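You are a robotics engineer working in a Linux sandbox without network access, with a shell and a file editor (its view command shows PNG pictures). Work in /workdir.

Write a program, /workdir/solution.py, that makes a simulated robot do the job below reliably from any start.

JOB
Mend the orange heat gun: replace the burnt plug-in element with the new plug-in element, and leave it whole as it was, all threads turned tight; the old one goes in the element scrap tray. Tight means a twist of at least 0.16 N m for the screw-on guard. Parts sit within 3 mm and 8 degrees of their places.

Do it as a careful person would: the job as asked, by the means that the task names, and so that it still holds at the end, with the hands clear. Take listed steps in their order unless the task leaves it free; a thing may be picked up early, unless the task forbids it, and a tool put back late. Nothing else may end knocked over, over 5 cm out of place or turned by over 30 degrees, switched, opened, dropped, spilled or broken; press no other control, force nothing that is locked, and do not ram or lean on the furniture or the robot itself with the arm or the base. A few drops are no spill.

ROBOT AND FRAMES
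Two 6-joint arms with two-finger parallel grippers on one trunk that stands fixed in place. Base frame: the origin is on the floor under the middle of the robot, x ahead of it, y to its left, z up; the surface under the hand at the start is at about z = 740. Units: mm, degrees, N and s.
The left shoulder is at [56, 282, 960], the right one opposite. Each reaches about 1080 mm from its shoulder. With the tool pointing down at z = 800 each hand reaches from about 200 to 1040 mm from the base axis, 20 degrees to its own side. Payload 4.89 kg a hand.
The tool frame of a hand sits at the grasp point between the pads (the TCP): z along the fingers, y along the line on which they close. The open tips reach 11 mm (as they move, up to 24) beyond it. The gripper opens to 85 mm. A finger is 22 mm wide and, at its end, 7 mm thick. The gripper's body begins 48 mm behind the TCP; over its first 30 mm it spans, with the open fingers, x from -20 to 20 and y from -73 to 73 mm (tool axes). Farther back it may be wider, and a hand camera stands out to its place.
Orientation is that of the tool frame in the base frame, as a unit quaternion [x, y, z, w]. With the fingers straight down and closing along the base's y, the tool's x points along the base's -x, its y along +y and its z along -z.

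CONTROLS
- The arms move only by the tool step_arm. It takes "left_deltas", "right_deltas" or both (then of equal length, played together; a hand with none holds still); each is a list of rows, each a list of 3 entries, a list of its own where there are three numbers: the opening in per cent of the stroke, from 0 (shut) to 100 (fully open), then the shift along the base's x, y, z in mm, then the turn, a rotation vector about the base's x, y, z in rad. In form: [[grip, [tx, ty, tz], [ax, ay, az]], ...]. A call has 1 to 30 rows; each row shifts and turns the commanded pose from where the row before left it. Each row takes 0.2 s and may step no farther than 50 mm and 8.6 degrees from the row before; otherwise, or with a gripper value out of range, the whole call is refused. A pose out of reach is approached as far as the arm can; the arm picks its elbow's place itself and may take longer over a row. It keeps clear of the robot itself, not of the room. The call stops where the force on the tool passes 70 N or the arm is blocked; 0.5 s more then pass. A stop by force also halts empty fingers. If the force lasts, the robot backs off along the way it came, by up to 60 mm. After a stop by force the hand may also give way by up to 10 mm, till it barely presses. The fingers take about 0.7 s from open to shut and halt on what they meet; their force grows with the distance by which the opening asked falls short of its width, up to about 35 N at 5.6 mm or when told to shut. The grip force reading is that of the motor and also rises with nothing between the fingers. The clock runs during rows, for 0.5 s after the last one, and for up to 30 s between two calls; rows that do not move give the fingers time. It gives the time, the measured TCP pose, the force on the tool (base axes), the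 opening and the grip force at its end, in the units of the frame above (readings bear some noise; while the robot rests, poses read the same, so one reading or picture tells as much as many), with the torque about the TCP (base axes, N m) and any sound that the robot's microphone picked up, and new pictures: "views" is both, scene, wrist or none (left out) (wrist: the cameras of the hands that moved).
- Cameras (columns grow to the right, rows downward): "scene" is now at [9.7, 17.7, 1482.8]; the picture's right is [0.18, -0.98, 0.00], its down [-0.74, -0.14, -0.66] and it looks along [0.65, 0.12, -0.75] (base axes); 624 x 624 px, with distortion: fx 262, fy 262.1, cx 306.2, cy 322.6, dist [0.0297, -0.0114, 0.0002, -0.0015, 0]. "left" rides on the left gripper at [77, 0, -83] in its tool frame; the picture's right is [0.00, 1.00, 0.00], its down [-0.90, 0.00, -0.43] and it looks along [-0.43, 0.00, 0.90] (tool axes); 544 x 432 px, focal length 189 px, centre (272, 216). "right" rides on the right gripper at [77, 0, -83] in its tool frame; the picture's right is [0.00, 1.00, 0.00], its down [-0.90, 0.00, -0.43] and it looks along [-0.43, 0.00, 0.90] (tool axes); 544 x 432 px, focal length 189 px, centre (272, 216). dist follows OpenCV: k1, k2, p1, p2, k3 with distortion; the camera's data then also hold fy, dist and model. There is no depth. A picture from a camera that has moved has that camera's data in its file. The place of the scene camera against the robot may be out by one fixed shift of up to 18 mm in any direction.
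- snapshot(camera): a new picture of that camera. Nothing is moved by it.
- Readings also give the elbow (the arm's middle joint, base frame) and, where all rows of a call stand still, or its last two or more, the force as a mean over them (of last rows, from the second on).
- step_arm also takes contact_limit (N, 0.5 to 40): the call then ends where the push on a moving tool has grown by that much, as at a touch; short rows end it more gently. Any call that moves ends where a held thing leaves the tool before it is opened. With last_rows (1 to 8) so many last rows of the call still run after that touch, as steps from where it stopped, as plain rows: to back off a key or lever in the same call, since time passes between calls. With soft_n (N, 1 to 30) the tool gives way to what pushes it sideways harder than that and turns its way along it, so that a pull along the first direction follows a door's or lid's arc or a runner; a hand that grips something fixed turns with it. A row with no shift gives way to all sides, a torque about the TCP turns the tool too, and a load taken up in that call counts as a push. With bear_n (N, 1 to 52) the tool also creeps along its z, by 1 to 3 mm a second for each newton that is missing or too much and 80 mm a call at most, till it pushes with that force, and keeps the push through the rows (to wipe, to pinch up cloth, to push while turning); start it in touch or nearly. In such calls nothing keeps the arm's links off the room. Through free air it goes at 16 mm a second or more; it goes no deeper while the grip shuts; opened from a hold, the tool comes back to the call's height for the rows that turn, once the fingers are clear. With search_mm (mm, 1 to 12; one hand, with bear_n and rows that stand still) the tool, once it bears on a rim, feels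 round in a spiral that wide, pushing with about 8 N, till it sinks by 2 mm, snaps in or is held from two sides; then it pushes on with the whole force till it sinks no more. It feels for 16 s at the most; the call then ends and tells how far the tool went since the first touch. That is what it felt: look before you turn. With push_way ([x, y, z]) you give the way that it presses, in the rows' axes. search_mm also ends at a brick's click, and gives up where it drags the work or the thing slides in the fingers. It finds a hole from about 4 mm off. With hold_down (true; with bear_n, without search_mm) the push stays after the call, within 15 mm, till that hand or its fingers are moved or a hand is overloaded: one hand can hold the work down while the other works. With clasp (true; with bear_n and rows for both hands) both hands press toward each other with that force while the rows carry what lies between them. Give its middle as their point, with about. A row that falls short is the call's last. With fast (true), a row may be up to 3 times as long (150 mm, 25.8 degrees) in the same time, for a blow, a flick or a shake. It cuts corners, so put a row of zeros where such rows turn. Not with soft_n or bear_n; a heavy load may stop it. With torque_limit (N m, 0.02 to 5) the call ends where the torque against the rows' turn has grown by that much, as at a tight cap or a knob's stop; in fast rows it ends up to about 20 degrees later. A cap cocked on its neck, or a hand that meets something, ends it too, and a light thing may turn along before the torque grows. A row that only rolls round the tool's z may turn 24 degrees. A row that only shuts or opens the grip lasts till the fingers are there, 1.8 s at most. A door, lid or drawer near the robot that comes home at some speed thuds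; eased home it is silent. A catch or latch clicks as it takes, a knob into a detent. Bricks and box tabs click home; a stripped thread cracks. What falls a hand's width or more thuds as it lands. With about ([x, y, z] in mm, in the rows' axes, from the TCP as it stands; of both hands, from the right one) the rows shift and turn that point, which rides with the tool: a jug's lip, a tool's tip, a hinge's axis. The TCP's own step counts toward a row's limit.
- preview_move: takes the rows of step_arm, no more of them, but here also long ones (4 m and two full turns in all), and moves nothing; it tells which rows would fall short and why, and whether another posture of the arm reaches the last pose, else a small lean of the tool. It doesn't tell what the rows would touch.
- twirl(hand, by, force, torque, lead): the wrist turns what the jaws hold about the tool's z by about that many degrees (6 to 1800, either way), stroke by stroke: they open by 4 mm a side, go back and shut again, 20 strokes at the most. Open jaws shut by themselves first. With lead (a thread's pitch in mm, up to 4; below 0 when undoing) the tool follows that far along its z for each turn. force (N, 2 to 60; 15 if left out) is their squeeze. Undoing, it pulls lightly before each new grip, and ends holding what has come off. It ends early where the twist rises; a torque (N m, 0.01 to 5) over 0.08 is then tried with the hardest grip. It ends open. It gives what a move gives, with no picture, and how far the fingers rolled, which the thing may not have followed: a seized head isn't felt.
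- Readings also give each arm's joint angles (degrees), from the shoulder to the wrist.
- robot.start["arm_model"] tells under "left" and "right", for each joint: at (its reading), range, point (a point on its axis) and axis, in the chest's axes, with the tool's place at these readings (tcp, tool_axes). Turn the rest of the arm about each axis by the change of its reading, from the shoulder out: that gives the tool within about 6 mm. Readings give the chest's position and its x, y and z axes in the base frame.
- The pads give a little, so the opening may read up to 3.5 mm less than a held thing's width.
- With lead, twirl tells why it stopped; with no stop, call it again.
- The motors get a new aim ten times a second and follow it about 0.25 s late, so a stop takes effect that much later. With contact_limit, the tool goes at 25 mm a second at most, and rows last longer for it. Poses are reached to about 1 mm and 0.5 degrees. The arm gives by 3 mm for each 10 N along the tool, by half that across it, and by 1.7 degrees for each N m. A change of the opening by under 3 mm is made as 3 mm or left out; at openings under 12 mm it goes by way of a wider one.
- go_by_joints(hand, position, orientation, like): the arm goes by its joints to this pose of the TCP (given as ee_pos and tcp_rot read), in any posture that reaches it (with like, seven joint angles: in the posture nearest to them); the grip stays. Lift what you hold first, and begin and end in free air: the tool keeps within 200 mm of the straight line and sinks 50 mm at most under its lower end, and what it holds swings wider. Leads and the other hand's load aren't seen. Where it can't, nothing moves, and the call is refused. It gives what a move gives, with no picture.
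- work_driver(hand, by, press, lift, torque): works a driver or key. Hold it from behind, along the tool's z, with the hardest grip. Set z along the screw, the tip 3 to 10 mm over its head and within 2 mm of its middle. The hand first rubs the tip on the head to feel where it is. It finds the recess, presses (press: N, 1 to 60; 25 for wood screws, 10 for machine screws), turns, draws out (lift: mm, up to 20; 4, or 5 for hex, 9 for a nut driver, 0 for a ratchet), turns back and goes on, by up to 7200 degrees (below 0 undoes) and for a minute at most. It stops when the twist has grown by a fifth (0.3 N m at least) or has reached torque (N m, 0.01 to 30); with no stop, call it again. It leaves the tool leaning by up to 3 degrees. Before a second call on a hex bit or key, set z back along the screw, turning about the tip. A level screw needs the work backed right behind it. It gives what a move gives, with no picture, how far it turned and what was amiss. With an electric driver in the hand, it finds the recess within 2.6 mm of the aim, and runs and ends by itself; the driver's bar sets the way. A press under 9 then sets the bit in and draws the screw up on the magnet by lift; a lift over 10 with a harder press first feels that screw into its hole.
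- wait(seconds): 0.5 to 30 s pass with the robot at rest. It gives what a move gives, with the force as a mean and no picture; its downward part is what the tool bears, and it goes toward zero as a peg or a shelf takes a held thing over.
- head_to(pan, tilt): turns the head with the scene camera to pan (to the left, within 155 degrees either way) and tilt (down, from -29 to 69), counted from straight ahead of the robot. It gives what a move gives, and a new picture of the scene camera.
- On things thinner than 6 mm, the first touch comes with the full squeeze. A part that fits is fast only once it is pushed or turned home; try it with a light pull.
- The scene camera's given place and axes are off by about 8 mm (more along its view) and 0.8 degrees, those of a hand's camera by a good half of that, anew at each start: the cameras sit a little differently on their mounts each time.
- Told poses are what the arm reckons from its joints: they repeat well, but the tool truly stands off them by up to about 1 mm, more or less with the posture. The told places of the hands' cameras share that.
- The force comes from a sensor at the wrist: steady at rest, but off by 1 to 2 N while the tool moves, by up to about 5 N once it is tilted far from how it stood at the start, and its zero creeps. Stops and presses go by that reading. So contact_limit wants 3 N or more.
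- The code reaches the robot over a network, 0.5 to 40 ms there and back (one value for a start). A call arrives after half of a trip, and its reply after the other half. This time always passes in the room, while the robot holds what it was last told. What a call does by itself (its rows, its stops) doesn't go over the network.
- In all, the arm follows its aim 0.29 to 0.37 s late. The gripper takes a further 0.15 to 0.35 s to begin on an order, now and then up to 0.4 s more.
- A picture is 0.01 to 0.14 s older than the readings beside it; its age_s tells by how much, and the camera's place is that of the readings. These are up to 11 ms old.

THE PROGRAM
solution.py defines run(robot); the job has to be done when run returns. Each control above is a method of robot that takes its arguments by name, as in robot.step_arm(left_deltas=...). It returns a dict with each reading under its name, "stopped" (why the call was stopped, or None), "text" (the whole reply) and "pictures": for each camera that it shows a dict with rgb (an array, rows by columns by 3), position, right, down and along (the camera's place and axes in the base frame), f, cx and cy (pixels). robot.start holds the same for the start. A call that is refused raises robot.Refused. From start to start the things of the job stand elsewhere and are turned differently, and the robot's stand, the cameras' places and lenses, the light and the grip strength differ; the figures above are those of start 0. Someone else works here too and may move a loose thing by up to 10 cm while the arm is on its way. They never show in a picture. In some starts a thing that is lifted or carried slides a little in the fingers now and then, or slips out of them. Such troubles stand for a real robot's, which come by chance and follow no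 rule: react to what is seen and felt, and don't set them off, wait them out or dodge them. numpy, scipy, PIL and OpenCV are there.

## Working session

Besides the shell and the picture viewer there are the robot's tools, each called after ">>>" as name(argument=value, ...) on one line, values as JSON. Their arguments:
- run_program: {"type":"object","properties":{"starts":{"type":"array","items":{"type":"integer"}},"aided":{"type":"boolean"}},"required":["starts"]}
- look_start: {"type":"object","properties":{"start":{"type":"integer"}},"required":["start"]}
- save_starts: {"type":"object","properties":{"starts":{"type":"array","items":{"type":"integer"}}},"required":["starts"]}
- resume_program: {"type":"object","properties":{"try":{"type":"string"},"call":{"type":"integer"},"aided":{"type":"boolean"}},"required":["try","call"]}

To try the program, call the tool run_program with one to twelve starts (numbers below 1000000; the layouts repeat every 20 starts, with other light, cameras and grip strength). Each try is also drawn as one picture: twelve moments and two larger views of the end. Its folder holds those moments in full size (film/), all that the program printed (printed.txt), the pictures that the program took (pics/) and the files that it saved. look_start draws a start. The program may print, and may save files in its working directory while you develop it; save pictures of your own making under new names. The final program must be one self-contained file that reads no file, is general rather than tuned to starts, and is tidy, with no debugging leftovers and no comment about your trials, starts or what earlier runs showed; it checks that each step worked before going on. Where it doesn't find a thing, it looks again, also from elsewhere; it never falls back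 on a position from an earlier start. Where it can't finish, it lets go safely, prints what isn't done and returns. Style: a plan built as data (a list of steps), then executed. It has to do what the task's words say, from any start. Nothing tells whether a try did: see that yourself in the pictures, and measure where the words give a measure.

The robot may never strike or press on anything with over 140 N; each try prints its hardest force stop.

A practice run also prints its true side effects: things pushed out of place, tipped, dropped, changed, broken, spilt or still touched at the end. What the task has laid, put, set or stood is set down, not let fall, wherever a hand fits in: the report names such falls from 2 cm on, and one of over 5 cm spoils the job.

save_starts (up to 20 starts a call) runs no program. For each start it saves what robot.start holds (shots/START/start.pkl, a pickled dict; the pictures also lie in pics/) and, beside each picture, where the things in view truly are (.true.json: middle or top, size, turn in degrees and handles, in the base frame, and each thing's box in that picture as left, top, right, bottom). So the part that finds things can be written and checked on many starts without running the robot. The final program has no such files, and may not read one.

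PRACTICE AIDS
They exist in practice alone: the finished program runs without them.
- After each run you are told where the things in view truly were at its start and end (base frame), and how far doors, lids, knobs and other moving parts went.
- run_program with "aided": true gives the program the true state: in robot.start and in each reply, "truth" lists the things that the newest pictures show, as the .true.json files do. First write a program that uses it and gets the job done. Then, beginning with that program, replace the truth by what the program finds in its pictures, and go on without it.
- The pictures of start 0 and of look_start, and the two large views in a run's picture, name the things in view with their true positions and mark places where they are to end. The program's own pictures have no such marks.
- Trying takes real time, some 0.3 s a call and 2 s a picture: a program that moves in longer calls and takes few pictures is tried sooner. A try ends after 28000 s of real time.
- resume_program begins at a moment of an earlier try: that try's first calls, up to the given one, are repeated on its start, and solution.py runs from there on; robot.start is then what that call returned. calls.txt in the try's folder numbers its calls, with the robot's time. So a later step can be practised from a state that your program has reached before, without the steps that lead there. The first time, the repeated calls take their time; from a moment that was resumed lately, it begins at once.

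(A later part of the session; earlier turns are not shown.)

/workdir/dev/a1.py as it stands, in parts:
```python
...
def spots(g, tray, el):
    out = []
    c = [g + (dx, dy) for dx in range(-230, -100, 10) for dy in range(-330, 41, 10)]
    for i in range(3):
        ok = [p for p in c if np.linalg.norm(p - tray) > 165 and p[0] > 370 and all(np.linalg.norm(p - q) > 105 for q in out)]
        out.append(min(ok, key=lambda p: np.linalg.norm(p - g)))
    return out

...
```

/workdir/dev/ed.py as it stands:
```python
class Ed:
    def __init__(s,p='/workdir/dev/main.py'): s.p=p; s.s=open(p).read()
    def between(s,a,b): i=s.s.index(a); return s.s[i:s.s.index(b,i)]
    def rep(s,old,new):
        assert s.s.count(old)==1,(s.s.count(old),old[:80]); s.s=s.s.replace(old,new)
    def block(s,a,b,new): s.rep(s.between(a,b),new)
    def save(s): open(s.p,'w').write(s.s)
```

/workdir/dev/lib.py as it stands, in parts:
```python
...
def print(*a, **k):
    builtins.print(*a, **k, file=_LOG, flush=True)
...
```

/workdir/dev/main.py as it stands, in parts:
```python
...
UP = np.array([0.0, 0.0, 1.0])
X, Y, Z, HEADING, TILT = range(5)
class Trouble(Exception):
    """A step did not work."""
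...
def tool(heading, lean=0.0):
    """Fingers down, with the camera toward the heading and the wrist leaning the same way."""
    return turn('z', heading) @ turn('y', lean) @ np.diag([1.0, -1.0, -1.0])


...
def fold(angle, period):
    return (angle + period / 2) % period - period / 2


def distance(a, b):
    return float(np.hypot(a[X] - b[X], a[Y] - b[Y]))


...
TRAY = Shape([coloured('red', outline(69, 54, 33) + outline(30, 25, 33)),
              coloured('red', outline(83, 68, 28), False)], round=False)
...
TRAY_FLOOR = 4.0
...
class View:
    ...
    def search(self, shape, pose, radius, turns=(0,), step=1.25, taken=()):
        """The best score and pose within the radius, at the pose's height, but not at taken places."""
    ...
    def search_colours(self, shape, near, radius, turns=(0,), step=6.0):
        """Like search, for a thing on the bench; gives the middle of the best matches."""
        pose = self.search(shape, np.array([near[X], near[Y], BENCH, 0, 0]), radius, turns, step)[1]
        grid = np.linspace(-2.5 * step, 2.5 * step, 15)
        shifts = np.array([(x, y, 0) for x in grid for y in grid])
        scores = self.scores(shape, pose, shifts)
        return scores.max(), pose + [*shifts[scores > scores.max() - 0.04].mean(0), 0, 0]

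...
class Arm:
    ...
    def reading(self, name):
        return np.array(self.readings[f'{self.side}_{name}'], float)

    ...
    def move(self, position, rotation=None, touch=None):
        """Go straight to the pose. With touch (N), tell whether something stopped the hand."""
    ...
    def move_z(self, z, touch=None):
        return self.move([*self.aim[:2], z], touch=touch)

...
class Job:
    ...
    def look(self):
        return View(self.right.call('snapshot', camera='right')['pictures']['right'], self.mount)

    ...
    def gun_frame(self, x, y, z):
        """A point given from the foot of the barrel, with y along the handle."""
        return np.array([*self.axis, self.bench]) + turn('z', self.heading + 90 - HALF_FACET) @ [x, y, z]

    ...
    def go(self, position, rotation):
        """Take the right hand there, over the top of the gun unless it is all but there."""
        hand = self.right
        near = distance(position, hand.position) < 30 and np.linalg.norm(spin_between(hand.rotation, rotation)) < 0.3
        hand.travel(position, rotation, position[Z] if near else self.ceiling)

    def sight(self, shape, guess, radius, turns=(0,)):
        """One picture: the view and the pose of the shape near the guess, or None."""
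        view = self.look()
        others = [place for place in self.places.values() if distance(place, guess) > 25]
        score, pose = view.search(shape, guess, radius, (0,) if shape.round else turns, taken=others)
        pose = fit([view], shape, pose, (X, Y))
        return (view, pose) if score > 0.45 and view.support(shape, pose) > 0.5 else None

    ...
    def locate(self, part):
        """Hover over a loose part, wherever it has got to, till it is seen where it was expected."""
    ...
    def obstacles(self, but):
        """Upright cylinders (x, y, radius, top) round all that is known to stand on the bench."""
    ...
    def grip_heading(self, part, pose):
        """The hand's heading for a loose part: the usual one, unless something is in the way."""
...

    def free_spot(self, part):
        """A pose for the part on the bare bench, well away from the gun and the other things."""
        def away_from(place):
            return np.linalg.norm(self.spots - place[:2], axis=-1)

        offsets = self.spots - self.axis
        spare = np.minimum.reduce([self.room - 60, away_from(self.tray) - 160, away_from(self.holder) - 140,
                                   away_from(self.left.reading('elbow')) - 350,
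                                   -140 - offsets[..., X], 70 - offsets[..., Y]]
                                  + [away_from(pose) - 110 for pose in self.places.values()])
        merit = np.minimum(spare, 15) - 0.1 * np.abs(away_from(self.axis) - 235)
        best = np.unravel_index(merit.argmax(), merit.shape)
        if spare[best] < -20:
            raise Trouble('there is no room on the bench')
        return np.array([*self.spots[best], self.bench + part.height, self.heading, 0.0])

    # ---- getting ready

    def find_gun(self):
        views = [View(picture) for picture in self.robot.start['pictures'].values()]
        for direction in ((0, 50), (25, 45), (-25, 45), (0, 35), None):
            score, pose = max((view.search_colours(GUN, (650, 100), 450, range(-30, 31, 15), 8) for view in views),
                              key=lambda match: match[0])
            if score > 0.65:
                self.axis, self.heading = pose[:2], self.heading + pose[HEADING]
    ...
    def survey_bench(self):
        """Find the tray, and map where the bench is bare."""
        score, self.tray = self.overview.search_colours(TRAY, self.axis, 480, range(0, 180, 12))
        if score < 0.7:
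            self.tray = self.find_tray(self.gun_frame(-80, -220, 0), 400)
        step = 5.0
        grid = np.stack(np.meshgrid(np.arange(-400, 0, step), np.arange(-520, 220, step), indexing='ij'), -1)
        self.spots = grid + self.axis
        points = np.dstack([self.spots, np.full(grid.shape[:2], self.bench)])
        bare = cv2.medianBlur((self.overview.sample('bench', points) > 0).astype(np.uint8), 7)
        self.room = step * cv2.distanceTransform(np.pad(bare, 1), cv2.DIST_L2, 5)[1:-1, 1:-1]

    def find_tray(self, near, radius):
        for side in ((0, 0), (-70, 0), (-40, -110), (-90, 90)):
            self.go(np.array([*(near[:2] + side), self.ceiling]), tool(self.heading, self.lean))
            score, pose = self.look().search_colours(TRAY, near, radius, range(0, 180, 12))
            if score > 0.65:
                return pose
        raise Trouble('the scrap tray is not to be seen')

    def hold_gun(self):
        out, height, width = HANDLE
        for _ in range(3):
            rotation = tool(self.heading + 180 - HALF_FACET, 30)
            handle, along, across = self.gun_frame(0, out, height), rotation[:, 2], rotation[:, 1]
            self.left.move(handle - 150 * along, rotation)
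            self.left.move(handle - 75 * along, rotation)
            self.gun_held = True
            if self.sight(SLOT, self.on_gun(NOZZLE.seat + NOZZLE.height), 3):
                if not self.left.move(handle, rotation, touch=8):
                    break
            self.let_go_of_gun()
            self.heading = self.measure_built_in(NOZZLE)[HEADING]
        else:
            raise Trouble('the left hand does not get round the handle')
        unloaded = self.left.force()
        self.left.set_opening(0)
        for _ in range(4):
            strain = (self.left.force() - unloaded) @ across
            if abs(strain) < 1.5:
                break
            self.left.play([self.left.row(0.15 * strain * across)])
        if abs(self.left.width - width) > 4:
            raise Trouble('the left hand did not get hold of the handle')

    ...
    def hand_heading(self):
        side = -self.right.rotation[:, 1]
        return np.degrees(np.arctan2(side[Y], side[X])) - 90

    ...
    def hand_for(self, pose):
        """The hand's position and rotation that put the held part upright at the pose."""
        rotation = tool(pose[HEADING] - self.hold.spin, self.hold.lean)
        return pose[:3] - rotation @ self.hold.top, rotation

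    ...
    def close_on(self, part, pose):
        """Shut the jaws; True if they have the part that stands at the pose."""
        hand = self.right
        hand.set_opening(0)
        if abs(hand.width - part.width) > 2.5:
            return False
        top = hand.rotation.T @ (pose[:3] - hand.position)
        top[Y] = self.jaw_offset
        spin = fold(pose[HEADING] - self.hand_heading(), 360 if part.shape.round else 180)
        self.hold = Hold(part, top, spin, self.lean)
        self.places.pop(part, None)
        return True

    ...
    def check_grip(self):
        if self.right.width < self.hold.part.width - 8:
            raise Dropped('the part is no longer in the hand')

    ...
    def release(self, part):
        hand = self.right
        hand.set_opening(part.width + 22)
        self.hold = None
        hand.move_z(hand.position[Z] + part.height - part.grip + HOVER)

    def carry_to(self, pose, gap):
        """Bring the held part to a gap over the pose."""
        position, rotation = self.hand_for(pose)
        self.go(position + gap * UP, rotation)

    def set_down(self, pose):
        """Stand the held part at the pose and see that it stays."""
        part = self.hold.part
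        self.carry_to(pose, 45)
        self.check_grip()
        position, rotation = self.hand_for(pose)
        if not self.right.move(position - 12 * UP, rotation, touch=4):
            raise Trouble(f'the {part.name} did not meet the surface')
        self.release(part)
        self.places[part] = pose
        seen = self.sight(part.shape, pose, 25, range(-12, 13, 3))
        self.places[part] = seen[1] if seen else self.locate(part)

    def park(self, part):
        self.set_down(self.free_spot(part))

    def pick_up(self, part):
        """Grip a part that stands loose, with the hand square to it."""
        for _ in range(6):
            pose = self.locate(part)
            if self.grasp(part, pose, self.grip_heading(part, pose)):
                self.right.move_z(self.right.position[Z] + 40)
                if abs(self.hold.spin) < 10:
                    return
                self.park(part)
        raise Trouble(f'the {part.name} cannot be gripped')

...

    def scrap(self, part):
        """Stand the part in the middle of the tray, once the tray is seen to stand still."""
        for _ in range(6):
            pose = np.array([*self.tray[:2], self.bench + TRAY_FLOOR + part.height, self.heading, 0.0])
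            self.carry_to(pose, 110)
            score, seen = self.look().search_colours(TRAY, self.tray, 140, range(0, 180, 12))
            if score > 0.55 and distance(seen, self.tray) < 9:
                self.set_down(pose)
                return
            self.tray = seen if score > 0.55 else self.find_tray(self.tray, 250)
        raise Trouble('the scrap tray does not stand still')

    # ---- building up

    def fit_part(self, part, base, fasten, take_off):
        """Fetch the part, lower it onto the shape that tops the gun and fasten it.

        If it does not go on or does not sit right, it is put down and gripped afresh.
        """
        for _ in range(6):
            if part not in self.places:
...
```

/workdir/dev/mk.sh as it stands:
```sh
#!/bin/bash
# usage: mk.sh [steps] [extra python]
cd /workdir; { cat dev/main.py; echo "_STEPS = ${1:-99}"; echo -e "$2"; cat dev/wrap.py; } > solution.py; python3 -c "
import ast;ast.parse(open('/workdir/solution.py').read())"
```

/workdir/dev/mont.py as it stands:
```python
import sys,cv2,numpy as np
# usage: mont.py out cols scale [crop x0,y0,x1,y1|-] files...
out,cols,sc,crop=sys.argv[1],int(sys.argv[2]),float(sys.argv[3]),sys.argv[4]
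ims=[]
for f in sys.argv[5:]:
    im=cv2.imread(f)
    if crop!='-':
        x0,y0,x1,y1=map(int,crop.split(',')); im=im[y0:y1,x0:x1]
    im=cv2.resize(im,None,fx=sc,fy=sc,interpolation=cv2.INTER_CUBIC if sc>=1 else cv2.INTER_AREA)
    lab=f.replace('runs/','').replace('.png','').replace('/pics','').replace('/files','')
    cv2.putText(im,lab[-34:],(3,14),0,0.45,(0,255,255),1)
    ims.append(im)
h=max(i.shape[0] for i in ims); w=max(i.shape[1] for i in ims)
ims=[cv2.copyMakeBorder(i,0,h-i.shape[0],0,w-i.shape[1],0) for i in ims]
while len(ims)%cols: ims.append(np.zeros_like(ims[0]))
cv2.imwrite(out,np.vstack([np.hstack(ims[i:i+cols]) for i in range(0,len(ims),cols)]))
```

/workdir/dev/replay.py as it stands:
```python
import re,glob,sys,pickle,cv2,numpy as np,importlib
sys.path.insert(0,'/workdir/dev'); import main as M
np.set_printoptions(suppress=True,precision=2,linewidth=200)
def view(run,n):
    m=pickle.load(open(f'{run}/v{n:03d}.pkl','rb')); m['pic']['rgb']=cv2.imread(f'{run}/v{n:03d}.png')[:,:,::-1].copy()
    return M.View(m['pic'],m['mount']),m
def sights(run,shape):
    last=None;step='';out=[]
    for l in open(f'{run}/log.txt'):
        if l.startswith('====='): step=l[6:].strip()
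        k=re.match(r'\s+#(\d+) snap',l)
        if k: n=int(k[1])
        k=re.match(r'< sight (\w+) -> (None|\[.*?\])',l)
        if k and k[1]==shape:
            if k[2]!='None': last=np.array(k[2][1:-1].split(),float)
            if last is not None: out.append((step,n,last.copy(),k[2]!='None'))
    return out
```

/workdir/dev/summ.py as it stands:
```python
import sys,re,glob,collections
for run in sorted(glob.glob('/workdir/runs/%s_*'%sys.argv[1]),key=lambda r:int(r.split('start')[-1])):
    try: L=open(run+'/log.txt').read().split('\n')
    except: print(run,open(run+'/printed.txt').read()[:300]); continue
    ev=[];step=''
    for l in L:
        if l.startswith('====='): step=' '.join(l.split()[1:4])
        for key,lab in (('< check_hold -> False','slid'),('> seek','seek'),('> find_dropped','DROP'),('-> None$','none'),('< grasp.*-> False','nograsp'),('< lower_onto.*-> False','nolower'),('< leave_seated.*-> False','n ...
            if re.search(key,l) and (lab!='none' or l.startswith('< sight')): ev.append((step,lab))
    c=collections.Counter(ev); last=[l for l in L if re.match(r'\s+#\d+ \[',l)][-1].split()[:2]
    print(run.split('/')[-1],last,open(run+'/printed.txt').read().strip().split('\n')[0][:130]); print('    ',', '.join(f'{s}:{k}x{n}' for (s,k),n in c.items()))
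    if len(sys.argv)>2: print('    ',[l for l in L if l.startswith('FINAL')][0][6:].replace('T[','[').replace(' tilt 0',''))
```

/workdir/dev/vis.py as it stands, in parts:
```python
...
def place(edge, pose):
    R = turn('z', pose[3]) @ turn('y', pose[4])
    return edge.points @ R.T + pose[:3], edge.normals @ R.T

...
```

```bash
cd /workdir/dev && cp main.py main_v4.py && cat > p1.py <<'E'
from ed import Ed
e=Ed()
e.block("    def free_spot(self, part):","    # ---- getting ready",'''    def free_spot(self, part):
        """A pose for the part on the bare bench, with room for the hand all round it."""
        def away_from(place):
            return np.linalg.norm(self.spots - place[:2], axis=-1)

        offsets = self.spots - self.axis
        spare = np.minimum.reduce([self.room - 60, away_from(self.left.reading('elbow')) - 350,
                                   -140 - offsets[..., X], 70 - offsets[..., Y]]
                                  + [away_from(cylinder) - cylinder[2] - (95 if cylinder[3] > 50 else 65)
                                     for cylinder in self.obstacles(part)])
        merit = np.minimum(spare, 15) - 0.1 * np.abs(away_from(self.axis) - 235)
        best = np.unravel_index(merit.argmax(), merit.shape)
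        if spare[best] < -20:
            raise Trouble('there is no room on the bench')
        return np.array([*self.spots[best], self.bench + part.height, self.heading, 0.0])

''')
e.rep('''            self.tray = self.find_tray(self.gun_frame(-80, -220, 0), 400)
''','''            self.find_tray(self.gun_frame(-80, -220, 0), 400)
''')
e.block("    def find_tray(self, near, radius):","    def hold_gun(self):",'''    def find_tray(self, near, radius):
        """Look from behind the tray, so that what the hand holds hides none of it."""
        rotation = tool(self.heading, self.lean)
        for side in ((-10, 70), (-80, 50), (-40, -60), (-100, 130)):
            self.go(np.array([*(near[:2] + side), self.ceiling]), rotation)
            score, pose = self.look().search_colours(TRAY, near, radius, range(0, 180, 12))
            if score > 0.7:
                self.tray = pose
                return
        raise Trouble('the scrap tray is not to be seen')

''')
e.rep('''        spin = fold(pose[HEADING] - self.hand_heading(), 360 if part.shape.round else 180)
''','''        spin = 0.0 if part.shape.round else fold(pose[HEADING] - self.hand_heading(), 180)
''')
e.block("    def set_down(self, pose):","    def pick_up(self, part):",'''    def set_down(self, pose):
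        """Stand the held part at the pose and see that it stays; False if something is in the way."""
        hand, part = self.right, self.hold.part
        self.carry_to(pose, 45)
        self.check_grip()
        position, rotation = self.hand_for(pose)
        if not hand.move(position - 12 * UP, rotation, touch=4) or hand.position[Z] > position[Z] + 20:
            hand.move_z(position[Z] + 60)
            self.check_grip()
            return False
        self.release(part)
        self.places[part] = pose
        seen = self.sight(part.shape, pose, 25, range(-12, 13, 3))
        self.places[part] = seen[1] if seen else self.locate(part)
        return True

    def park(self, part):
        for _ in range(3):
            spot = self.free_spot(part)
            if self.set_down(spot):
                return
            self.room[np.linalg.norm(self.spots - spot[:2], axis=-1) < 80] = 0
        raise Trouble(f'the {part.name} cannot be put down')

''')
e.rep("if abs(self.hold.spin) < 10:","if abs(self.hold.spin) < 20:")
e.block("    def scrap(self, part):","    # ---- building up",'''    def scrap(self, part):
        """Stand the part in the middle of the tray, and see that it is in there."""
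        for _ in range(4):
            self.find_tray(self.tray, 150)
            if self.set_down(np.array([*self.tray[:2], self.bench + TRAY_FLOOR + part.height, self.heading, 0.0])):
                self.find_tray(self.tray, 150)
                if distance(self.places[part], self.tray) < 36:
                    return
                self.pick_up(part)
        raise Trouble(f'the {part.name} does not get into the tray')

''')
e.save()
E
python3 p1.py && cat > t10.py <<'E'
# free spots for all layouts
from replay import *
import types
seen={}
for run in sorted(glob.glob('/workdir/runs/0[12]*')):
    try: L=open(run+'/log.txt').read()
    except: continue
    k=re.search(r'< search_colours tray -> \((\S+) \[(.*)\]',L); g=re.search(r'< measure_on_gun slot -> \[(.*?)\]',L); s=re.search(r'snapshot\n< search_colours spare -> \((\S+) \[(.*)\]',L)
    if k and g and s and glob.glob(run+'/v003.pkl'): seen[int(run.split('start')[-1])%20]=(run,np.array(k[2].split(),float),np.array(g[1].split(),float),np.array(s[2].split(),float))
for n,(run,tray,g,sp) in sorted(seen.items()):
    j=M.Job.__new__(M.Job); j.bench=740;j.heading=-82.5;j.axis=g[:2];j.lean=0;j.holder=sp[:2];j.places={M.NEW:sp+[0,0,93,0,0]}
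    j.overview=view(run,3)[0]; j.left=types.SimpleNamespace(reading=lambda n:np.array([100,500,1300.]))
    j.find_tray=lambda *a: print('NO TRAY')
    j.survey_bench(); out=[]
    for p in (M.NOZZLE,M.GUARD,M.TUBE): j.places[p]=j.free_spot(p)
    for p in (M.NOZZLE,M.GUARD,M.TUBE): out.append(f"{(j.places[p][:2]-j.axis).round()} {j.grip_heading(p,j.places[p])+82.5:.0f}")
    print(n,j.axis.round(),'tray',(j.tray[:2]-j.axis).round(),*out,'4th',(j.free_spot(M.NEW)[:2]-j.axis).round())
E
python3 t10.py; grep -o "left_elbow[^|]*" ../runs/027_start15/calls.txt | head -2; head -c 600 ../runs/027_start15/calls.txt
```

```text
0 [601. 119.] tray [ -80. -287.] [-235.    0.] 0 [-190. -140.] 0 [-235. -275.] 0 4th [-220. -410.]
1 [599. 119.] tray [-136.  -71.] [-265.   55.] 0 [-155. -250.] 0 [-285.  -95.] 0 4th [-290. -225.]
2 [601. 121.] tray [ -88. -331.] [-235.    0.] 0 [-185. -145.] 0 [-235. -280.] 0 4th [-245. -415.]
4 [599.  69.] tray [ -39. -354.] [-235.    0.] 0 [-185. -145.] 0 [-175. -290.] 0 4th [-215. -420.]
5 [599. 220.] tray [ -99. -208.] [-235.    0.] 0 [-255. -135.] 0 [-240. -280.] 0 4th [-155. -385.]
7 [602.  70.] tray [ -41. -290.] [-235.    0.] 0 [-185. -145.] 0 [-200. -290.] 0 4th [-155. -420.]
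10 [649.  69.] tray [ -21. -306.] [-235.    0.] 0 [-185. -145.] 0 [-185. -290.] 0 4th [-155. -425.]
11 [600. 121.] tray [-123. -263.] [-235.    0.] 0 [-245. -135.] 0 [-160. -430.] 0 4th [-140.  -70.]
13 [598. 219.] tray [-133. -309.] [-235.    0.] 0 [-190. -135.] 0 [-260. -250.] 0 4th [-240. -445.]
14 [600.  69.] tray [-143. -302.] [-235.    0.] 0 [-210. -135.] 0 [-240. -445.] 0 4th [-155.   80.]
15 [650.  71.] tray [-131. -199.] [-235.    0.] 15 [-180. -360.] 0 [-245. -125.] 0 4th [-155.   80.]
16 [700. 168.] tray [ -86. -179.] [-235.    0.] 0 [-235. -140.] 0 [-235. -285.] 0 4th [-155. -395.]
17 [649.  71.] tray [ -30. -192.] [-235.    0.] 0 [-200. -135.] 0 [-160. -275.] 0 4th [-155. -410.]
18 [652. 119.] tray [ -86. -294.] [-235.    0.] 0 [-185. -145.] 0 [-255. -270.] 0 4th [-210. -400.]
1 3.6 s step_arm
2 5.5 s step_arm
3 5.5 s snapshot
4 8.9 s step_arm
5 10.1 s step_arm
6 10.1 s snapshot
7 11.6 s step_arm
8 11.6 s snapshot
9 14.9 s step_arm
10 14.9 s snapshot
11 16.6 s step_arm
12 16.6 s snapshot
13 20.0 s step_arm
14 20.0 s snapshot
15 21.5 s step_arm
16 21.5 s snapshot
17 24.8 s step_arm
18 24.9 s snapshot
19 27.0 s step_arm
20 30.4 s step_arm
21 30.4 s preview_move
22 30.5 s preview_move
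23 30.5 s preview_move
24 30.5 s preview_move
25 30.5 s preview_move
26 32.1 s step_arm
27 33.1 s step_arm
28 33.1 s snapshot
29 34.3 s step_arm
30 34.3 s snapshot
31 36.8 s step_arm
32 3
```

```bash
cd /workdir && dev/mk.sh
```

```text
(no output)
```

>>> run_program(starts=[27,35,20,21,23,26])

```text
start 27: the program ran to its end; ended at 644 s after 315 calls; force stops 0; side effects: none; picture: runs/029_start27/film.png
truly, at the start (base frame, mm): flanged outlet tube middle [600.0, 70.0, 931.0], turned -90.0 degrees; new plug-in element middle [680.0, -100.0, 788.0], turned -90.0 degrees; screw-on guard middle [600.0, 70.0, 899.0], turned -90.0 degrees; wide nozzle middle [600.0, 70.0, 991.0], turned -90.0 degrees; element scrap tray top [563.0, -222.0, 744.0], turned -67.0 degrees
truly, at the end (base frame, mm): flanged outlet tube middle [600.0, 70.0, 931.0], turned -89.0 degrees; new plug-in element middle [599.0, 70.0, 917.0], turned -90.0 degrees; screw-on guard middle [599.0, 70.0, 899.0], turned -3.0 degrees; wide nozzle middle [600.0, 70.0, 991.0], turned -90.0 degrees; burnt plug-in element middle [565.0, -221.0, 789.0], turned -90.0 degrees; element scrap tray top [563.0, -222.0, 744.0], turned -67.0 degrees; stripped gun body middle [600.0, 135.0, 815.0], turned -90.0 degrees; hot end leaflet middle [881.0, 285.0, 873.0], turned -91.0 degrees; element scrap tray middle [563.0, -222.0, 757.0], turned -67.0 degrees; guide pillar middle [605.0, 595.0, 777.0], turned -90.0 degrees
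The heat gun is mended.

start 35: the program ran to its end; ended at 633 s after 324 calls; force stops 0; side effects: none; picture: runs/029_start35/film.png
truly, at the start (base frame, mm): flanged outlet tube middle [650.0, 70.0, 931.0], turned -90.0 degrees; new plug-in element middle [730.0, -100.0, 788.0], turned -90.0 degrees; screw-on guard middle [650.0, 70.0, 899.0], turned -90.0 degrees; wide nozzle middle [650.0, 70.0, 991.0], turned -90.0 degrees; element scrap tray top [518.0, -130.0, 744.0], turned -116.0 degrees; stripped gun body middle [650.0, 135.0, 815.0], turned -90.0 degrees
truly, at the end (base frame, mm): flanged outlet tube middle [650.0, 71.0, 931.0], turned -90.0 degrees; new plug-in element middle [650.0, 71.0, 917.0], turned -90.0 degrees; screw-on guard middle [650.0, 71.0, 900.0], turned -9.0 degrees; wide nozzle middle [650.0, 71.0, 991.0], turned -91.0 degrees; burnt plug-in element middle [517.0, -128.0, 789.0], turned -90.0 degrees; element scrap tray top [518.0, -130.0, 744.0], turned -116.0 degrees; stripped gun body middle [650.0, 136.0, 815.0], turned -90.0 degrees; hot end leaflet middle [816.0, 375.0, 873.0], turned -86.0 degrees; element scrap tray middle [518.0, -130.0, 757.0], turned -116.0 degrees; guide pillar middle [655.0, 595.0, 777.0], turned -90.0 degrees
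The heat gun is mended.

start 20: the program ran to its end; ended at 639 s after 310 calls; force stops 0; side effects: none; picture: runs/029_start20/film.png
truly, at the start (base frame, mm): flanged outlet tube middle [600.0, 120.0, 931.0], turned -90.0 degrees; new plug-in element middle [680.0, -50.0, 788.0], turned -90.0 degrees; screw-on guard middle [600.0, 120.0, 899.0], turned -90.0 degrees; wide nozzle middle [600.0, 120.0, 991.0], turned -90.0 degrees; element scrap tray top [518.0, -162.0, 744.0], turned -95.0 degrees; stripped gun body middle [600.0, 185.0, 815.0], turned -90.0 degrees
truly, at the end (base frame, mm): flanged outlet tube middle [600.0, 121.0, 931.0], turned -87.0 degrees; new plug-in element middle [599.0, 121.0, 917.0], turned -90.0 degrees; screw-on guard middle [599.0, 121.0, 900.0], turned 1.0 degrees; wide nozzle middle [600.0, 121.0, 991.0], turned -88.0 degrees; burnt plug-in element middle [520.0, -162.0, 789.0], turned -90.0 degrees; element scrap tray top [518.0, -162.0, 744.0], turned -95.0 degrees; stripped gun body middle [599.0, 186.0, 815.0], turned -90.0 degrees; hot end leaflet middle [788.0, 509.0, 873.0], turned -83.0 degrees; element scrap tray middle [518.0, -162.0, 757.0], turned -95.0 degrees; guide pillar middle [605.0, 645.0, 777.0], turned -90.0 degrees
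The heat gun is mended.

start 21: the program ran to its end; ended at 696 s after 353 calls; force stops 0; side effects: none; picture: runs/029_start21/film.png
truly, at the start (base frame, mm): flanged outlet tube middle [600.0, 120.0, 931.0], turned -90.0 degrees; new plug-in element middle [680.0, -50.0, 788.0], turned -90.0 degrees; screw-on guard middle [600.0, 120.0, 899.0], turned -90.0 degrees; wide nozzle middle [600.0, 120.0, 991.0], turned -90.0 degrees; element scrap tray top [462.0, 47.0, 744.0], turned 106.0 degrees; stripped gun body middle [600.0, 185.0, 815.0], turned -90.0 degrees
truly, at the end (base frame, mm): flanged outlet tube middle [599.0, 120.0, 931.0], turned -91.0 degrees; new plug-in element middle [599.0, 121.0, 917.0], turned -93.0 degrees; screw-on guard middle [599.0, 121.0, 899.0], turned -1.0 degrees; wide nozzle middle [599.0, 120.0, 991.0], turned -93.0 degrees; burnt plug-in element middle [461.0, 48.0, 789.0], turned -90.0 degrees; element scrap tray top [462.0, 47.0, 744.0], turned 106.0 degrees; stripped gun body middle [599.0, 186.0, 815.0], turned -90.0 degrees; hot end leaflet middle [806.0, 401.0, 873.0], turned -96.0 degrees; element scrap tray middle [462.0, 47.0, 757.0], turned 106.0 degrees; guide pillar middle [605.0, 645.0, 777.0], turned -90.0 degrees
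The heat gun is mended.

start 23: the program ran to its end; ended at 628 s after 308 calls; force stops 0; side effects: none; picture: runs/029_start23/film.png
truly, at the start (base frame, mm): flanged outlet tube middle [600.0, 170.0, 931.0], turned -90.0 degrees; new plug-in element middle [680.0, 0.0, 788.0], turned -90.0 degrees; screw-on guard middle [600.0, 170.0, 899.0], turned -90.0 degrees; wide nozzle middle [600.0, 170.0, 991.0], turned -90.0 degrees; element scrap tray top [514.0, -15.0, 744.0], turned -77.0 degrees
truly, at the end (base frame, mm): flanged outlet tube middle [601.0, 170.0, 931.0], turned -90.0 degrees; new plug-in element middle [601.0, 170.0, 917.0], turned -90.0 degrees; screw-on guard middle [601.0, 170.0, 899.0], turned -5.0 degrees; wide nozzle middle [601.0, 170.0, 991.0], turned -93.0 degrees; burnt plug-in element middle [516.0, -16.0, 789.0], turned -90.0 degrees; element scrap tray top [514.0, -15.0, 744.0], turned -77.0 degrees; stripped gun body middle [601.0, 235.0, 815.0], turned -90.0 degrees; hot end leaflet middle [808.0, 394.0, 873.0], turned -87.0 degrees; element scrap tray middle [514.0, -15.0, 757.0], turned -77.0 degrees; guide pillar middle [605.0, 695.0, 777.0], turned -90.0 degrees
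The heat gun is mended.

start 26: the program ran to its end; ended at 336 s after 142 calls; force stops 0; side effects: none; picture: runs/029_start26/film.png
truly, at the start (base frame, mm): flanged outlet tube middle [650.0, 170.0, 931.0], turned -90.0 degrees; new plug-in element middle [730.0, 0.0, 788.0], turned -90.0 degrees; screw-on guard middle [650.0, 170.0, 899.0], turned -90.0 degrees; wide nozzle middle [650.0, 170.0, 991.0], turned -90.0 degrees; element scrap tray top [553.0, -8.0, 744.0], turned -55.0 degrees; stripped gun body middle [650.0, 235.0, 815.0], turned -90.0 degrees
truly, at the end (base frame, mm): flanged outlet tube middle [504.0, 211.0, 789.0], turned -89.0 degrees; mica sleeve middle [503.0, 211.0, 760.0], turned -90.0 degrees; new plug-in element middle [730.0, 0.0, 788.0], turned -90.0 degrees; screw-on guard middle [410.0, -55.0, 767.0], turned -4.0 degrees; wide nozzle middle [421.0, 105.0, 769.0], turned -90.0 degrees; burnt plug-in element middle [651.0, 169.0, 918.0], turned -89.0 degrees; element scrap tray top [553.0, -8.0, 744.0], turned -55.0 degrees; stripped gun body middle [651.0, 235.0, 815.0], turned -90.0 degrees; hot end leaflet middle [897.0, 420.0, 873.0], turned -90.0 degrees; element scrap tray middle [553.0, -8.0, 757.0], turned -55.0 degrees; guide pillar middle [655.0, 695.0, 777.0], turned -90.0 degrees
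Could not lift the tube and its sleeve off: the outlet tube cannot be put down.
While letting go: there is no room on the bench
Not done: lift the tube and its sleeve off; pull the burnt element out and scrap it; plug the new element in; put the tube and its sleeve back; screw the guard on tight; push the nozzle on; let go of the gun; check the gun; take the hands away.
```

```bash
cd /workdir; python3 dev/summ.py 029; awk '/===== lift the tube/,0' runs/029_start26/log.txt | cut -c1-230 | sed -n 14,60p
```

```text
029_start20 ['#310', '[639]'] The heat gun is mended.
     
029_start21 ['#353', '[696]'] The heat gun is mended.
     pull the burnt:nonex1, plug the new:slidx1, plug the new:nolowerx1, screw the guard:nonex1, screw the guard:seekx1
029_start23 ['#308', '[628]'] The heat gun is mended.
     
029_start26 ['#142', '[336]'] Could not lift the tube and its sleeve off: the outlet tube cannot be put down.
     
029_start27 ['#315', '[644]'] The heat gun is mended.
     
029_start35 ['#324', '[633]'] The heat gun is mended.
     measure the gun:nonex2, measure the gun:seekx1
  #107 snapshot
< sight rim -> [652.66 168.66 980.34 -82.58 0. ] support 1.00
  #108 [273] r step_* p=[651.7 168.2 965.9] h=-82.5 z=[0.1 0.1] j7=-62.0 f=[-0.1 0.1 0.0] w=60.5 e=[-0.0 -0.3 0.6][0.1 -0.1 0.1] 
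  #109 [274] r step_ p=[651.6 168.1 966.0] h=-82.5 z=[0.1 0.1] j7=-62.0 f=[-0.3 0.0 0.7] w=60.5 e=[-0.1 -0.4 0.7][0.1 -0.1 0.1] 
  #110 [276] r step_ p=[651.6 168.1 966.1] h=-82.5 z=[0.1 0.1] j7=-62.0 f=[-0.3 -0.6 0.9] w=35.6 e=[-0.1 -0.3 0.6][0.1 -0.1 0.1] 
  #111 snapshot
< fit_in_hand view -> [652.53 168.87 979.99 -82.46 0.1 ]  expected [652.31 168.63 980.34 -82.46 0.08] bias None support 1.00
< grasp outlet tube -> True 
  #112 [280] r step_* p=[651.0 168.9 1050.2] h=-82.5 z=[0.2 0.0] j7=-62.0 f=[-0.3 0.5 -0.4] w=35.3 e=[-0.7 0.5 0.1][-0.0 -0.1 0.1] 
< free_spot outlet tube -> [ 490.9 -175.95 838.15 -82.58 0. ] 
> set_down [ 490.9 -175.95 838.15 -82.58 0. ]
  #113 [281] r step_ p=[651.2 168.5 1062.8] h=-82.5 z=[0.1 0.1] j7=-61.9 f=[-0.1 0.3 -0.5] w=35.3 e=[-0.5 0.1 -0.3][0.1 -0.1 0.1] 
  #114 [284] r step_ p=[489.7 -176.8 1063.0] h=-82.5 z=[0.2 0.0] j7=-83.8 f=[-0.3 0.6 -0.1] w=35.3 e=[-0.3 -0.3 -0.1][0.0 -0.2 0.1] ## heard: pop
  #115 [286] r step_ p=[489.7 -176.5 868.9] h=-82.5 z=[0.2 0.0] j7=-83.8 f=[-0.5 0.3 0.0] w=35.3 e=[-0.3 0.0 -0.0][0.0 -0.2 0.1] 
  #116 [288] r step_* p=[489.7 -176.6 846.4] h=-82.5 z=[0.2 0.0] j7=-83.8 f=[-0.1 0.1 1.3] w=35.3 ## stopped in row 2 (right hand): TOUCH
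  #117 [289] r step_ p=[489.3 -176.6 883.8] h=-82.5 z=[0.2 0.0] j7=-83.8 f=[-0.1 -0.1 -0.9] w=35.3 e=[-0.4 0.0 -0.1][-0.0 -0.0 0.0] 
< set_down [ 490.9 -175.95 838.15 -82.58 0. ] -> False
< free_spot outlet tube -> [ 410.9 -200.95 838.15 -82.58 0. ] 
> set_down [ 410.9 -200.95 838.15 -82.58 0. ]
  #118 [291] r step_ p=[489.3 -176.6 1063.4] h=-82.5 z=[0.2 0.0] j7=-83.8 f=[-0.7 0.3 -0.8] w=35.3 e=[-0.3 0.0 0.3][-0.0 -0.0 0.0] 
  #119 [293] r step_ p=[410.1 -201.4 1063.3] h=-82.9 z=[-0.1 0.1] j7=-84.2 f=[0.5 0.5 -0.7] w=35.3 e=[0.1 0.1 0.2][0.1 0.1 -0.4] 
  #120 [295] r step_ p=[409.7 -201.4 868.5] h=-82.9 z=[-0.1 0.1] j7=-84.2 f=[0.0 0.2 -0.2] w=35.3 e=[-0.3 0.1 -0.4][0.1 0.1 -0.4] 
  #121 [297] r step_* p=[409.9 -201.4 846.5] h=-82.9 z=[-0.1 0.1] j7=-84.2 f=[-0.2 0.7 0.8] w=35.3 ## stopped in row 2 (right hand): TOUCH
  #122 [298] r step_ p=[410.1 -201.3 883.8] h=-82.4 z=[-0.1 0.1] j7=-84.6 f=[-0.3 0.3 -0.5] w=35.3 e=[0.2 0.1 -0.1][0.0 -0.0 0.6] 
< set_down [ 410.9 -200.95 838.15 -82.58 0. ] -> False
< free_spot outlet tube -> [ 495.9 -255.95 838.15 -82.58 0. ] 
> set_down [ 495.9 -255.95 838.15 -82.58 0. ]
  #123 [300] r step_ p=[410.6 -201.7 1063.4] h=-82.4 z=[-0.2 0.1] j7=-84.7 f=[-0.1 0.2 -0.8] w=35.3 e=[0.7 -0.3 0.3][-0.0 0.2 0.4] 
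  #124 [302] r step_ p=[495.4 -257.7 1062.8] h=-82.5 z=[0.2 -0.2] j7=-93.8 f=[-0.4 0.2 -0.2] w=35.3 e=[0.4 -1.2 -0.3][-0.2 -0.2 0.1] 
  #125 [304] r step_ p=[494.6 -256.9 868.7] h=-82.5 z=[0.2 -0.2] j7=-93.7 f=[0.2 0.4 -0.3] w=35.3 e=[-0.4 -0.4 -0.2][-0.2 -0.2 0.1] 
  #126 [305] r step_* p=[495.8 -257.0 846.4] h=-82.5 z=[0.0 -0.2] j7=-93.7 f=[0.0 0.2 0.8] w=35.3 ## stopped in row 2 (right hand): TOUCH
  #127 [307] r step_ p=[495.0 -256.8 883.7] h=-82.5 z=[0.0 -0.2] j7=-93.7 f=[-0.4 0.1 -0.7] w=35.3 e=[-0.8 0.2 -0.2][-0.0 -0.0 -0.0] 
< set_down [ 495.9 -255.95 838.15 -82.58 0. ] -> False
< free_spot outlet tube -> [ 415.9 -280.95 838.15 -82.58 0. ] 
> set_down [ 415.9 -280.95 838.15 -82.58 0. ]
  #128 [309] r step_ p=[494.8 -256.7 1062.9] h=-82.5 z=[0.0 -0.2] j7=-93.7 f=[-0.2 0.1 -0.6] w=35.3 e=[-0.8 0.2 -0.2][-0.0 -0.0 -0.0] 
  #129 [310] r step_ p=[414.9 -281.8 1062.9] h=-82.5 z=[0.0 -0.2] j7=-96.7 f=[0.0 0.3 -0.3] w=35.3 e=[-0.1 -0.3 -0.2][-0.2 -0.0 0.1] 
  #130 [312] r step_ p=[414.6 -281.8 869.0] h=-82.9 z=[-0.0 0.3] j7=-96.7 f=[-0.2 0.0 -0.1] w=35.3 e=[-0.4 -0.3 0.1][0.3 0.0 -0.3] 
  #131 [314] r step_* p=[414.9 -281.8 846.4] h=-82.8 z=[-0.0 0.2] j7=-96.6 f=[-0.2 0.0 1.4] w=35.3 ## stopped in row 2 (right hand): TOUCH
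  #132 [315] r step_ p=[414.5 -281.7 883.7] h=-82.8 z=[-0.0 0.2] j7=-96.6 f=[0.1 0.3 -0.9] w=35.3 e=[-0.4 0.1 -0.2][0.0 0.0 -0.0] 
< set_down [ 415.9 -280.95 838.15 -82.58 0. ] -> False
< free_spot outlet tube -> [510.9 184.05 838.15 -82.58 0. ] 
> set_down [510.9 184.05 838.15 -82.58 0. ]
  #133 [318] r step_ p=[414.4 -281.7 1063.2] h=-82.8 z=[-0.0 0.2] j7=-96.6 f=[0.4 0.2 -0.4] w=35.3 e=[-0.4 0.1 0.1][0.0 0.0 -0.0] 
  #134 [321] r step_ p=[509.3 183.5 1062.6] h=-82.3 z=[0.0 -0.2] j7=-54.6 f=[-0.2 0.0 -0.3] w=35.3 e=[-0.7 0.0 -0.5][-0.2 -0.0 0.3] 
  #135 [323] r step_ p=[509.9 183.4 868.7] h=-82.3 z=[0.0 -0.2] j7=-54.6 f=[0.1 0.1 0.0] w=35.3 e=[-0.1 -0.1 -0.2][-0.2 -0.0 0.3] 
  #136 [325] r step_* p=[509.9 183.4 846.6] h=-82.3 z=[0.0 -0.2] j7=-54.6 f=[-0.2 0.3 0.8] w=35.3 ## stopped in row 2 (right hand): TOUCH
```

View /workdir/runs/029_start26/film.png

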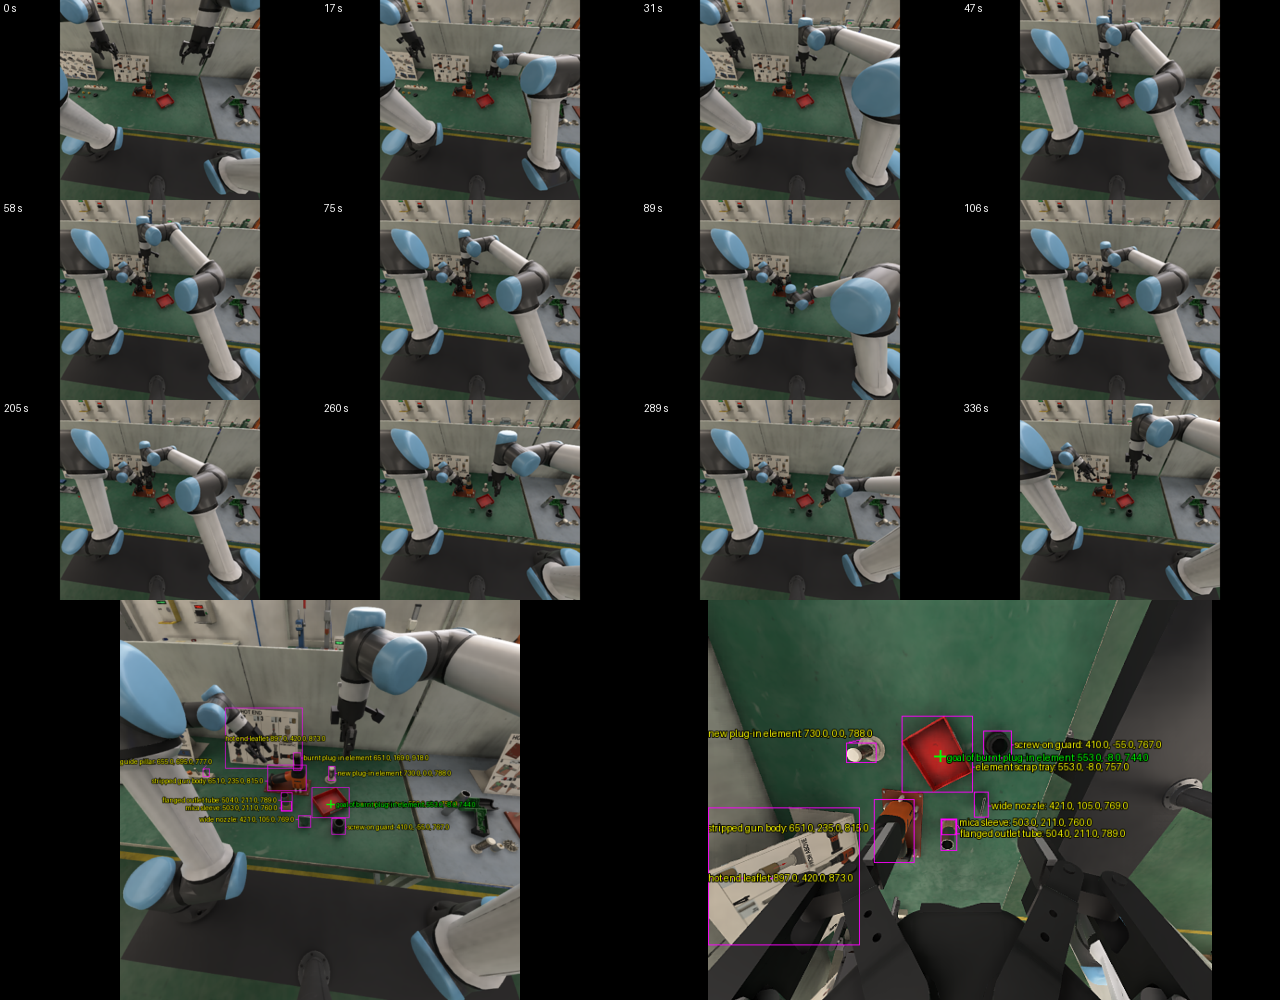

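```bash
cd /workdir && for r in runs/02[4-9]_*; do [ -f $r/log.txt ] && awk -v r=$r '/=====/{s=$2" "$3" "$4} /heard/{h=$0; sub(/.*heard: /,"",h); p=$0; sub(/.*p=\[/,"",p); sub(/\].*/,"",p); printf "%s | %s | %s %s| %s\n", substr(r,6),s,$1,p,substr(h,1,30)}' $r/log.txt; done | grep -i "tube" | head -40; grep -h FINAL runs/027_start2/log.txt | cut -c1-700; tail -8 runs/029_start26/log.txt | cut -c1-200
```

```text
026_start13 | lift the tube | #112 596.8 219.7 965.9| pop
028_start0 | lift the tube | #114 381.2 -126.0 1014.7| thud
028_start10 | lift the tube | #116 489.4 -205.6 1014.2| thud
028_start4 | lift the tube | #114 473.8 79.7 1015.1| thud
028_start7 | lift the tube | #114 481.5 81.3 1014.1| thud
029_start26 | lift the tube | #114 489.7 -176.8 1063.0| pop
FINAL T[nozzle [601, 120, 991] top 1020 yaw -87 tilt 0] T[guard [601, 120, 900] top 927 yaw 1 tilt 0] T[tube [601, 120, 931] top 980 yaw -89 tilt 0] T[sleeve [601, 121, 903] top 920 yaw -94 tilt 0] T[new p [601, 120, 917] top 962 yaw -90 tilt 0] T[burnt [515, -208, 789] top 834 yaw -93 tilt 0] T[body [601, 185, 815] top 882 yaw -90 tilt 0] lean 0 jaw [-1.08 -0.86 -1.36 -0.69 -0.25 -0.57 -0.94 -0.58 -0.75]
  #137 [326] r step_ p=[509.6 183.5 884.0] h=-82.3 z=[0.0 -0.2] j7=-54.6 f=[-0.1 -0.1 -0.9] w=35.3 e=[-0.3 0.1 0.1][-0.0 -0.0 0.0] 
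< set_down [510.9 184.05 838.15 -82.58 0. ] -> False
  #138 [328] r step_ p=[509.6 183.5 883.8] h=-82.7 z=[0.0 -0.2] j7=-54.3 f=[-0.2 0.2 -0.1] w=85.2 e=[-0.2 0.1 -0.1][0.0 -0.0 -0.4] 
  #139 [330] r step_ p=[509.6 183.5 1062.9] h=-82.7 z=[0.0 -0.2] j7=-54.3 f=[-0.4 0.3 0.0] w=85.2 e=[-0.2 0.1 -0.2][0.0 -0.0 -0.4] 
  #140 [333] r step_ p=[502.1 -31.8 1123.0] h=-82.7 z=[-0.0 0.2] j7=-69.3 f=[0.3 0.7 -0.2] w=85.2 e=[-0.1 -0.7 -0.1][0.2 0.0 -0.1] 
  #141 [334] l step_ p=[650.8 239.7 815.5] h=89.5 z=[-0.2 -28.7] j7=-98.9 f=[-0.8 0.9 -0.2] w=71.9 
  #142 [336] l step_ p=[651.2 316.0 946.0] h=89.5 z=[-0.2 -28.7] j7=-107.4 f=[-0.8 0.1 -0.4] w=71.9 
FINAL        lean 0 jaw [-0.79 -1.04]
```

```bash
cd /workdir && ls runs/029_start26/film | head -20; python3 dev/mont.py pics/m.png 2 1.6 150,100,400,330 runs/029_start26/v111.png runs/029_start26/v107.png; grep -l "sleeve" runs/*/log.txt | wc -l; grep -ho "T\[sleeve[^]]*\][^]]*\]" runs/*/log.txt | sort | uniq -c | sort -rn | head
```

```text
00_0s.png
01_17s.png
02_31s.png
03_47s.png
04_58s.png
05_75s.png
06_89s.png
07_106s.png
08_205s.png
09_260s.png
10_289s.png
11_336s.png
42
      1 T[sleeve [699, 170, 903] top 920 yaw -91 tilt 0]
      1 T[sleeve [699, 170, 903] top 920 yaw -90 tilt 0]
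      1 T[sleeve [651, 120, 903] top 920 yaw -90 tilt 0]
      1 T[sleeve [650, 70, 903] top 920 yaw -90 tilt 0]
      1 T[sleeve [601, 70, 903] top 920 yaw -89 tilt 0]
      1 T[sleeve [601, 121, 903] top 920 yaw -94 tilt 0]
      1 T[sleeve [600, 120, 903] top 920 yaw -90 tilt 0]
      1 T[sleeve [599, 70, 903] top 920 yaw -93 tilt 0]
      1 T[sleeve [599, 220, 903] top 920 yaw -91 tilt 0]
      1 T[sleeve [599, 220, 903] top 920 yaw -90 tilt 0]
```

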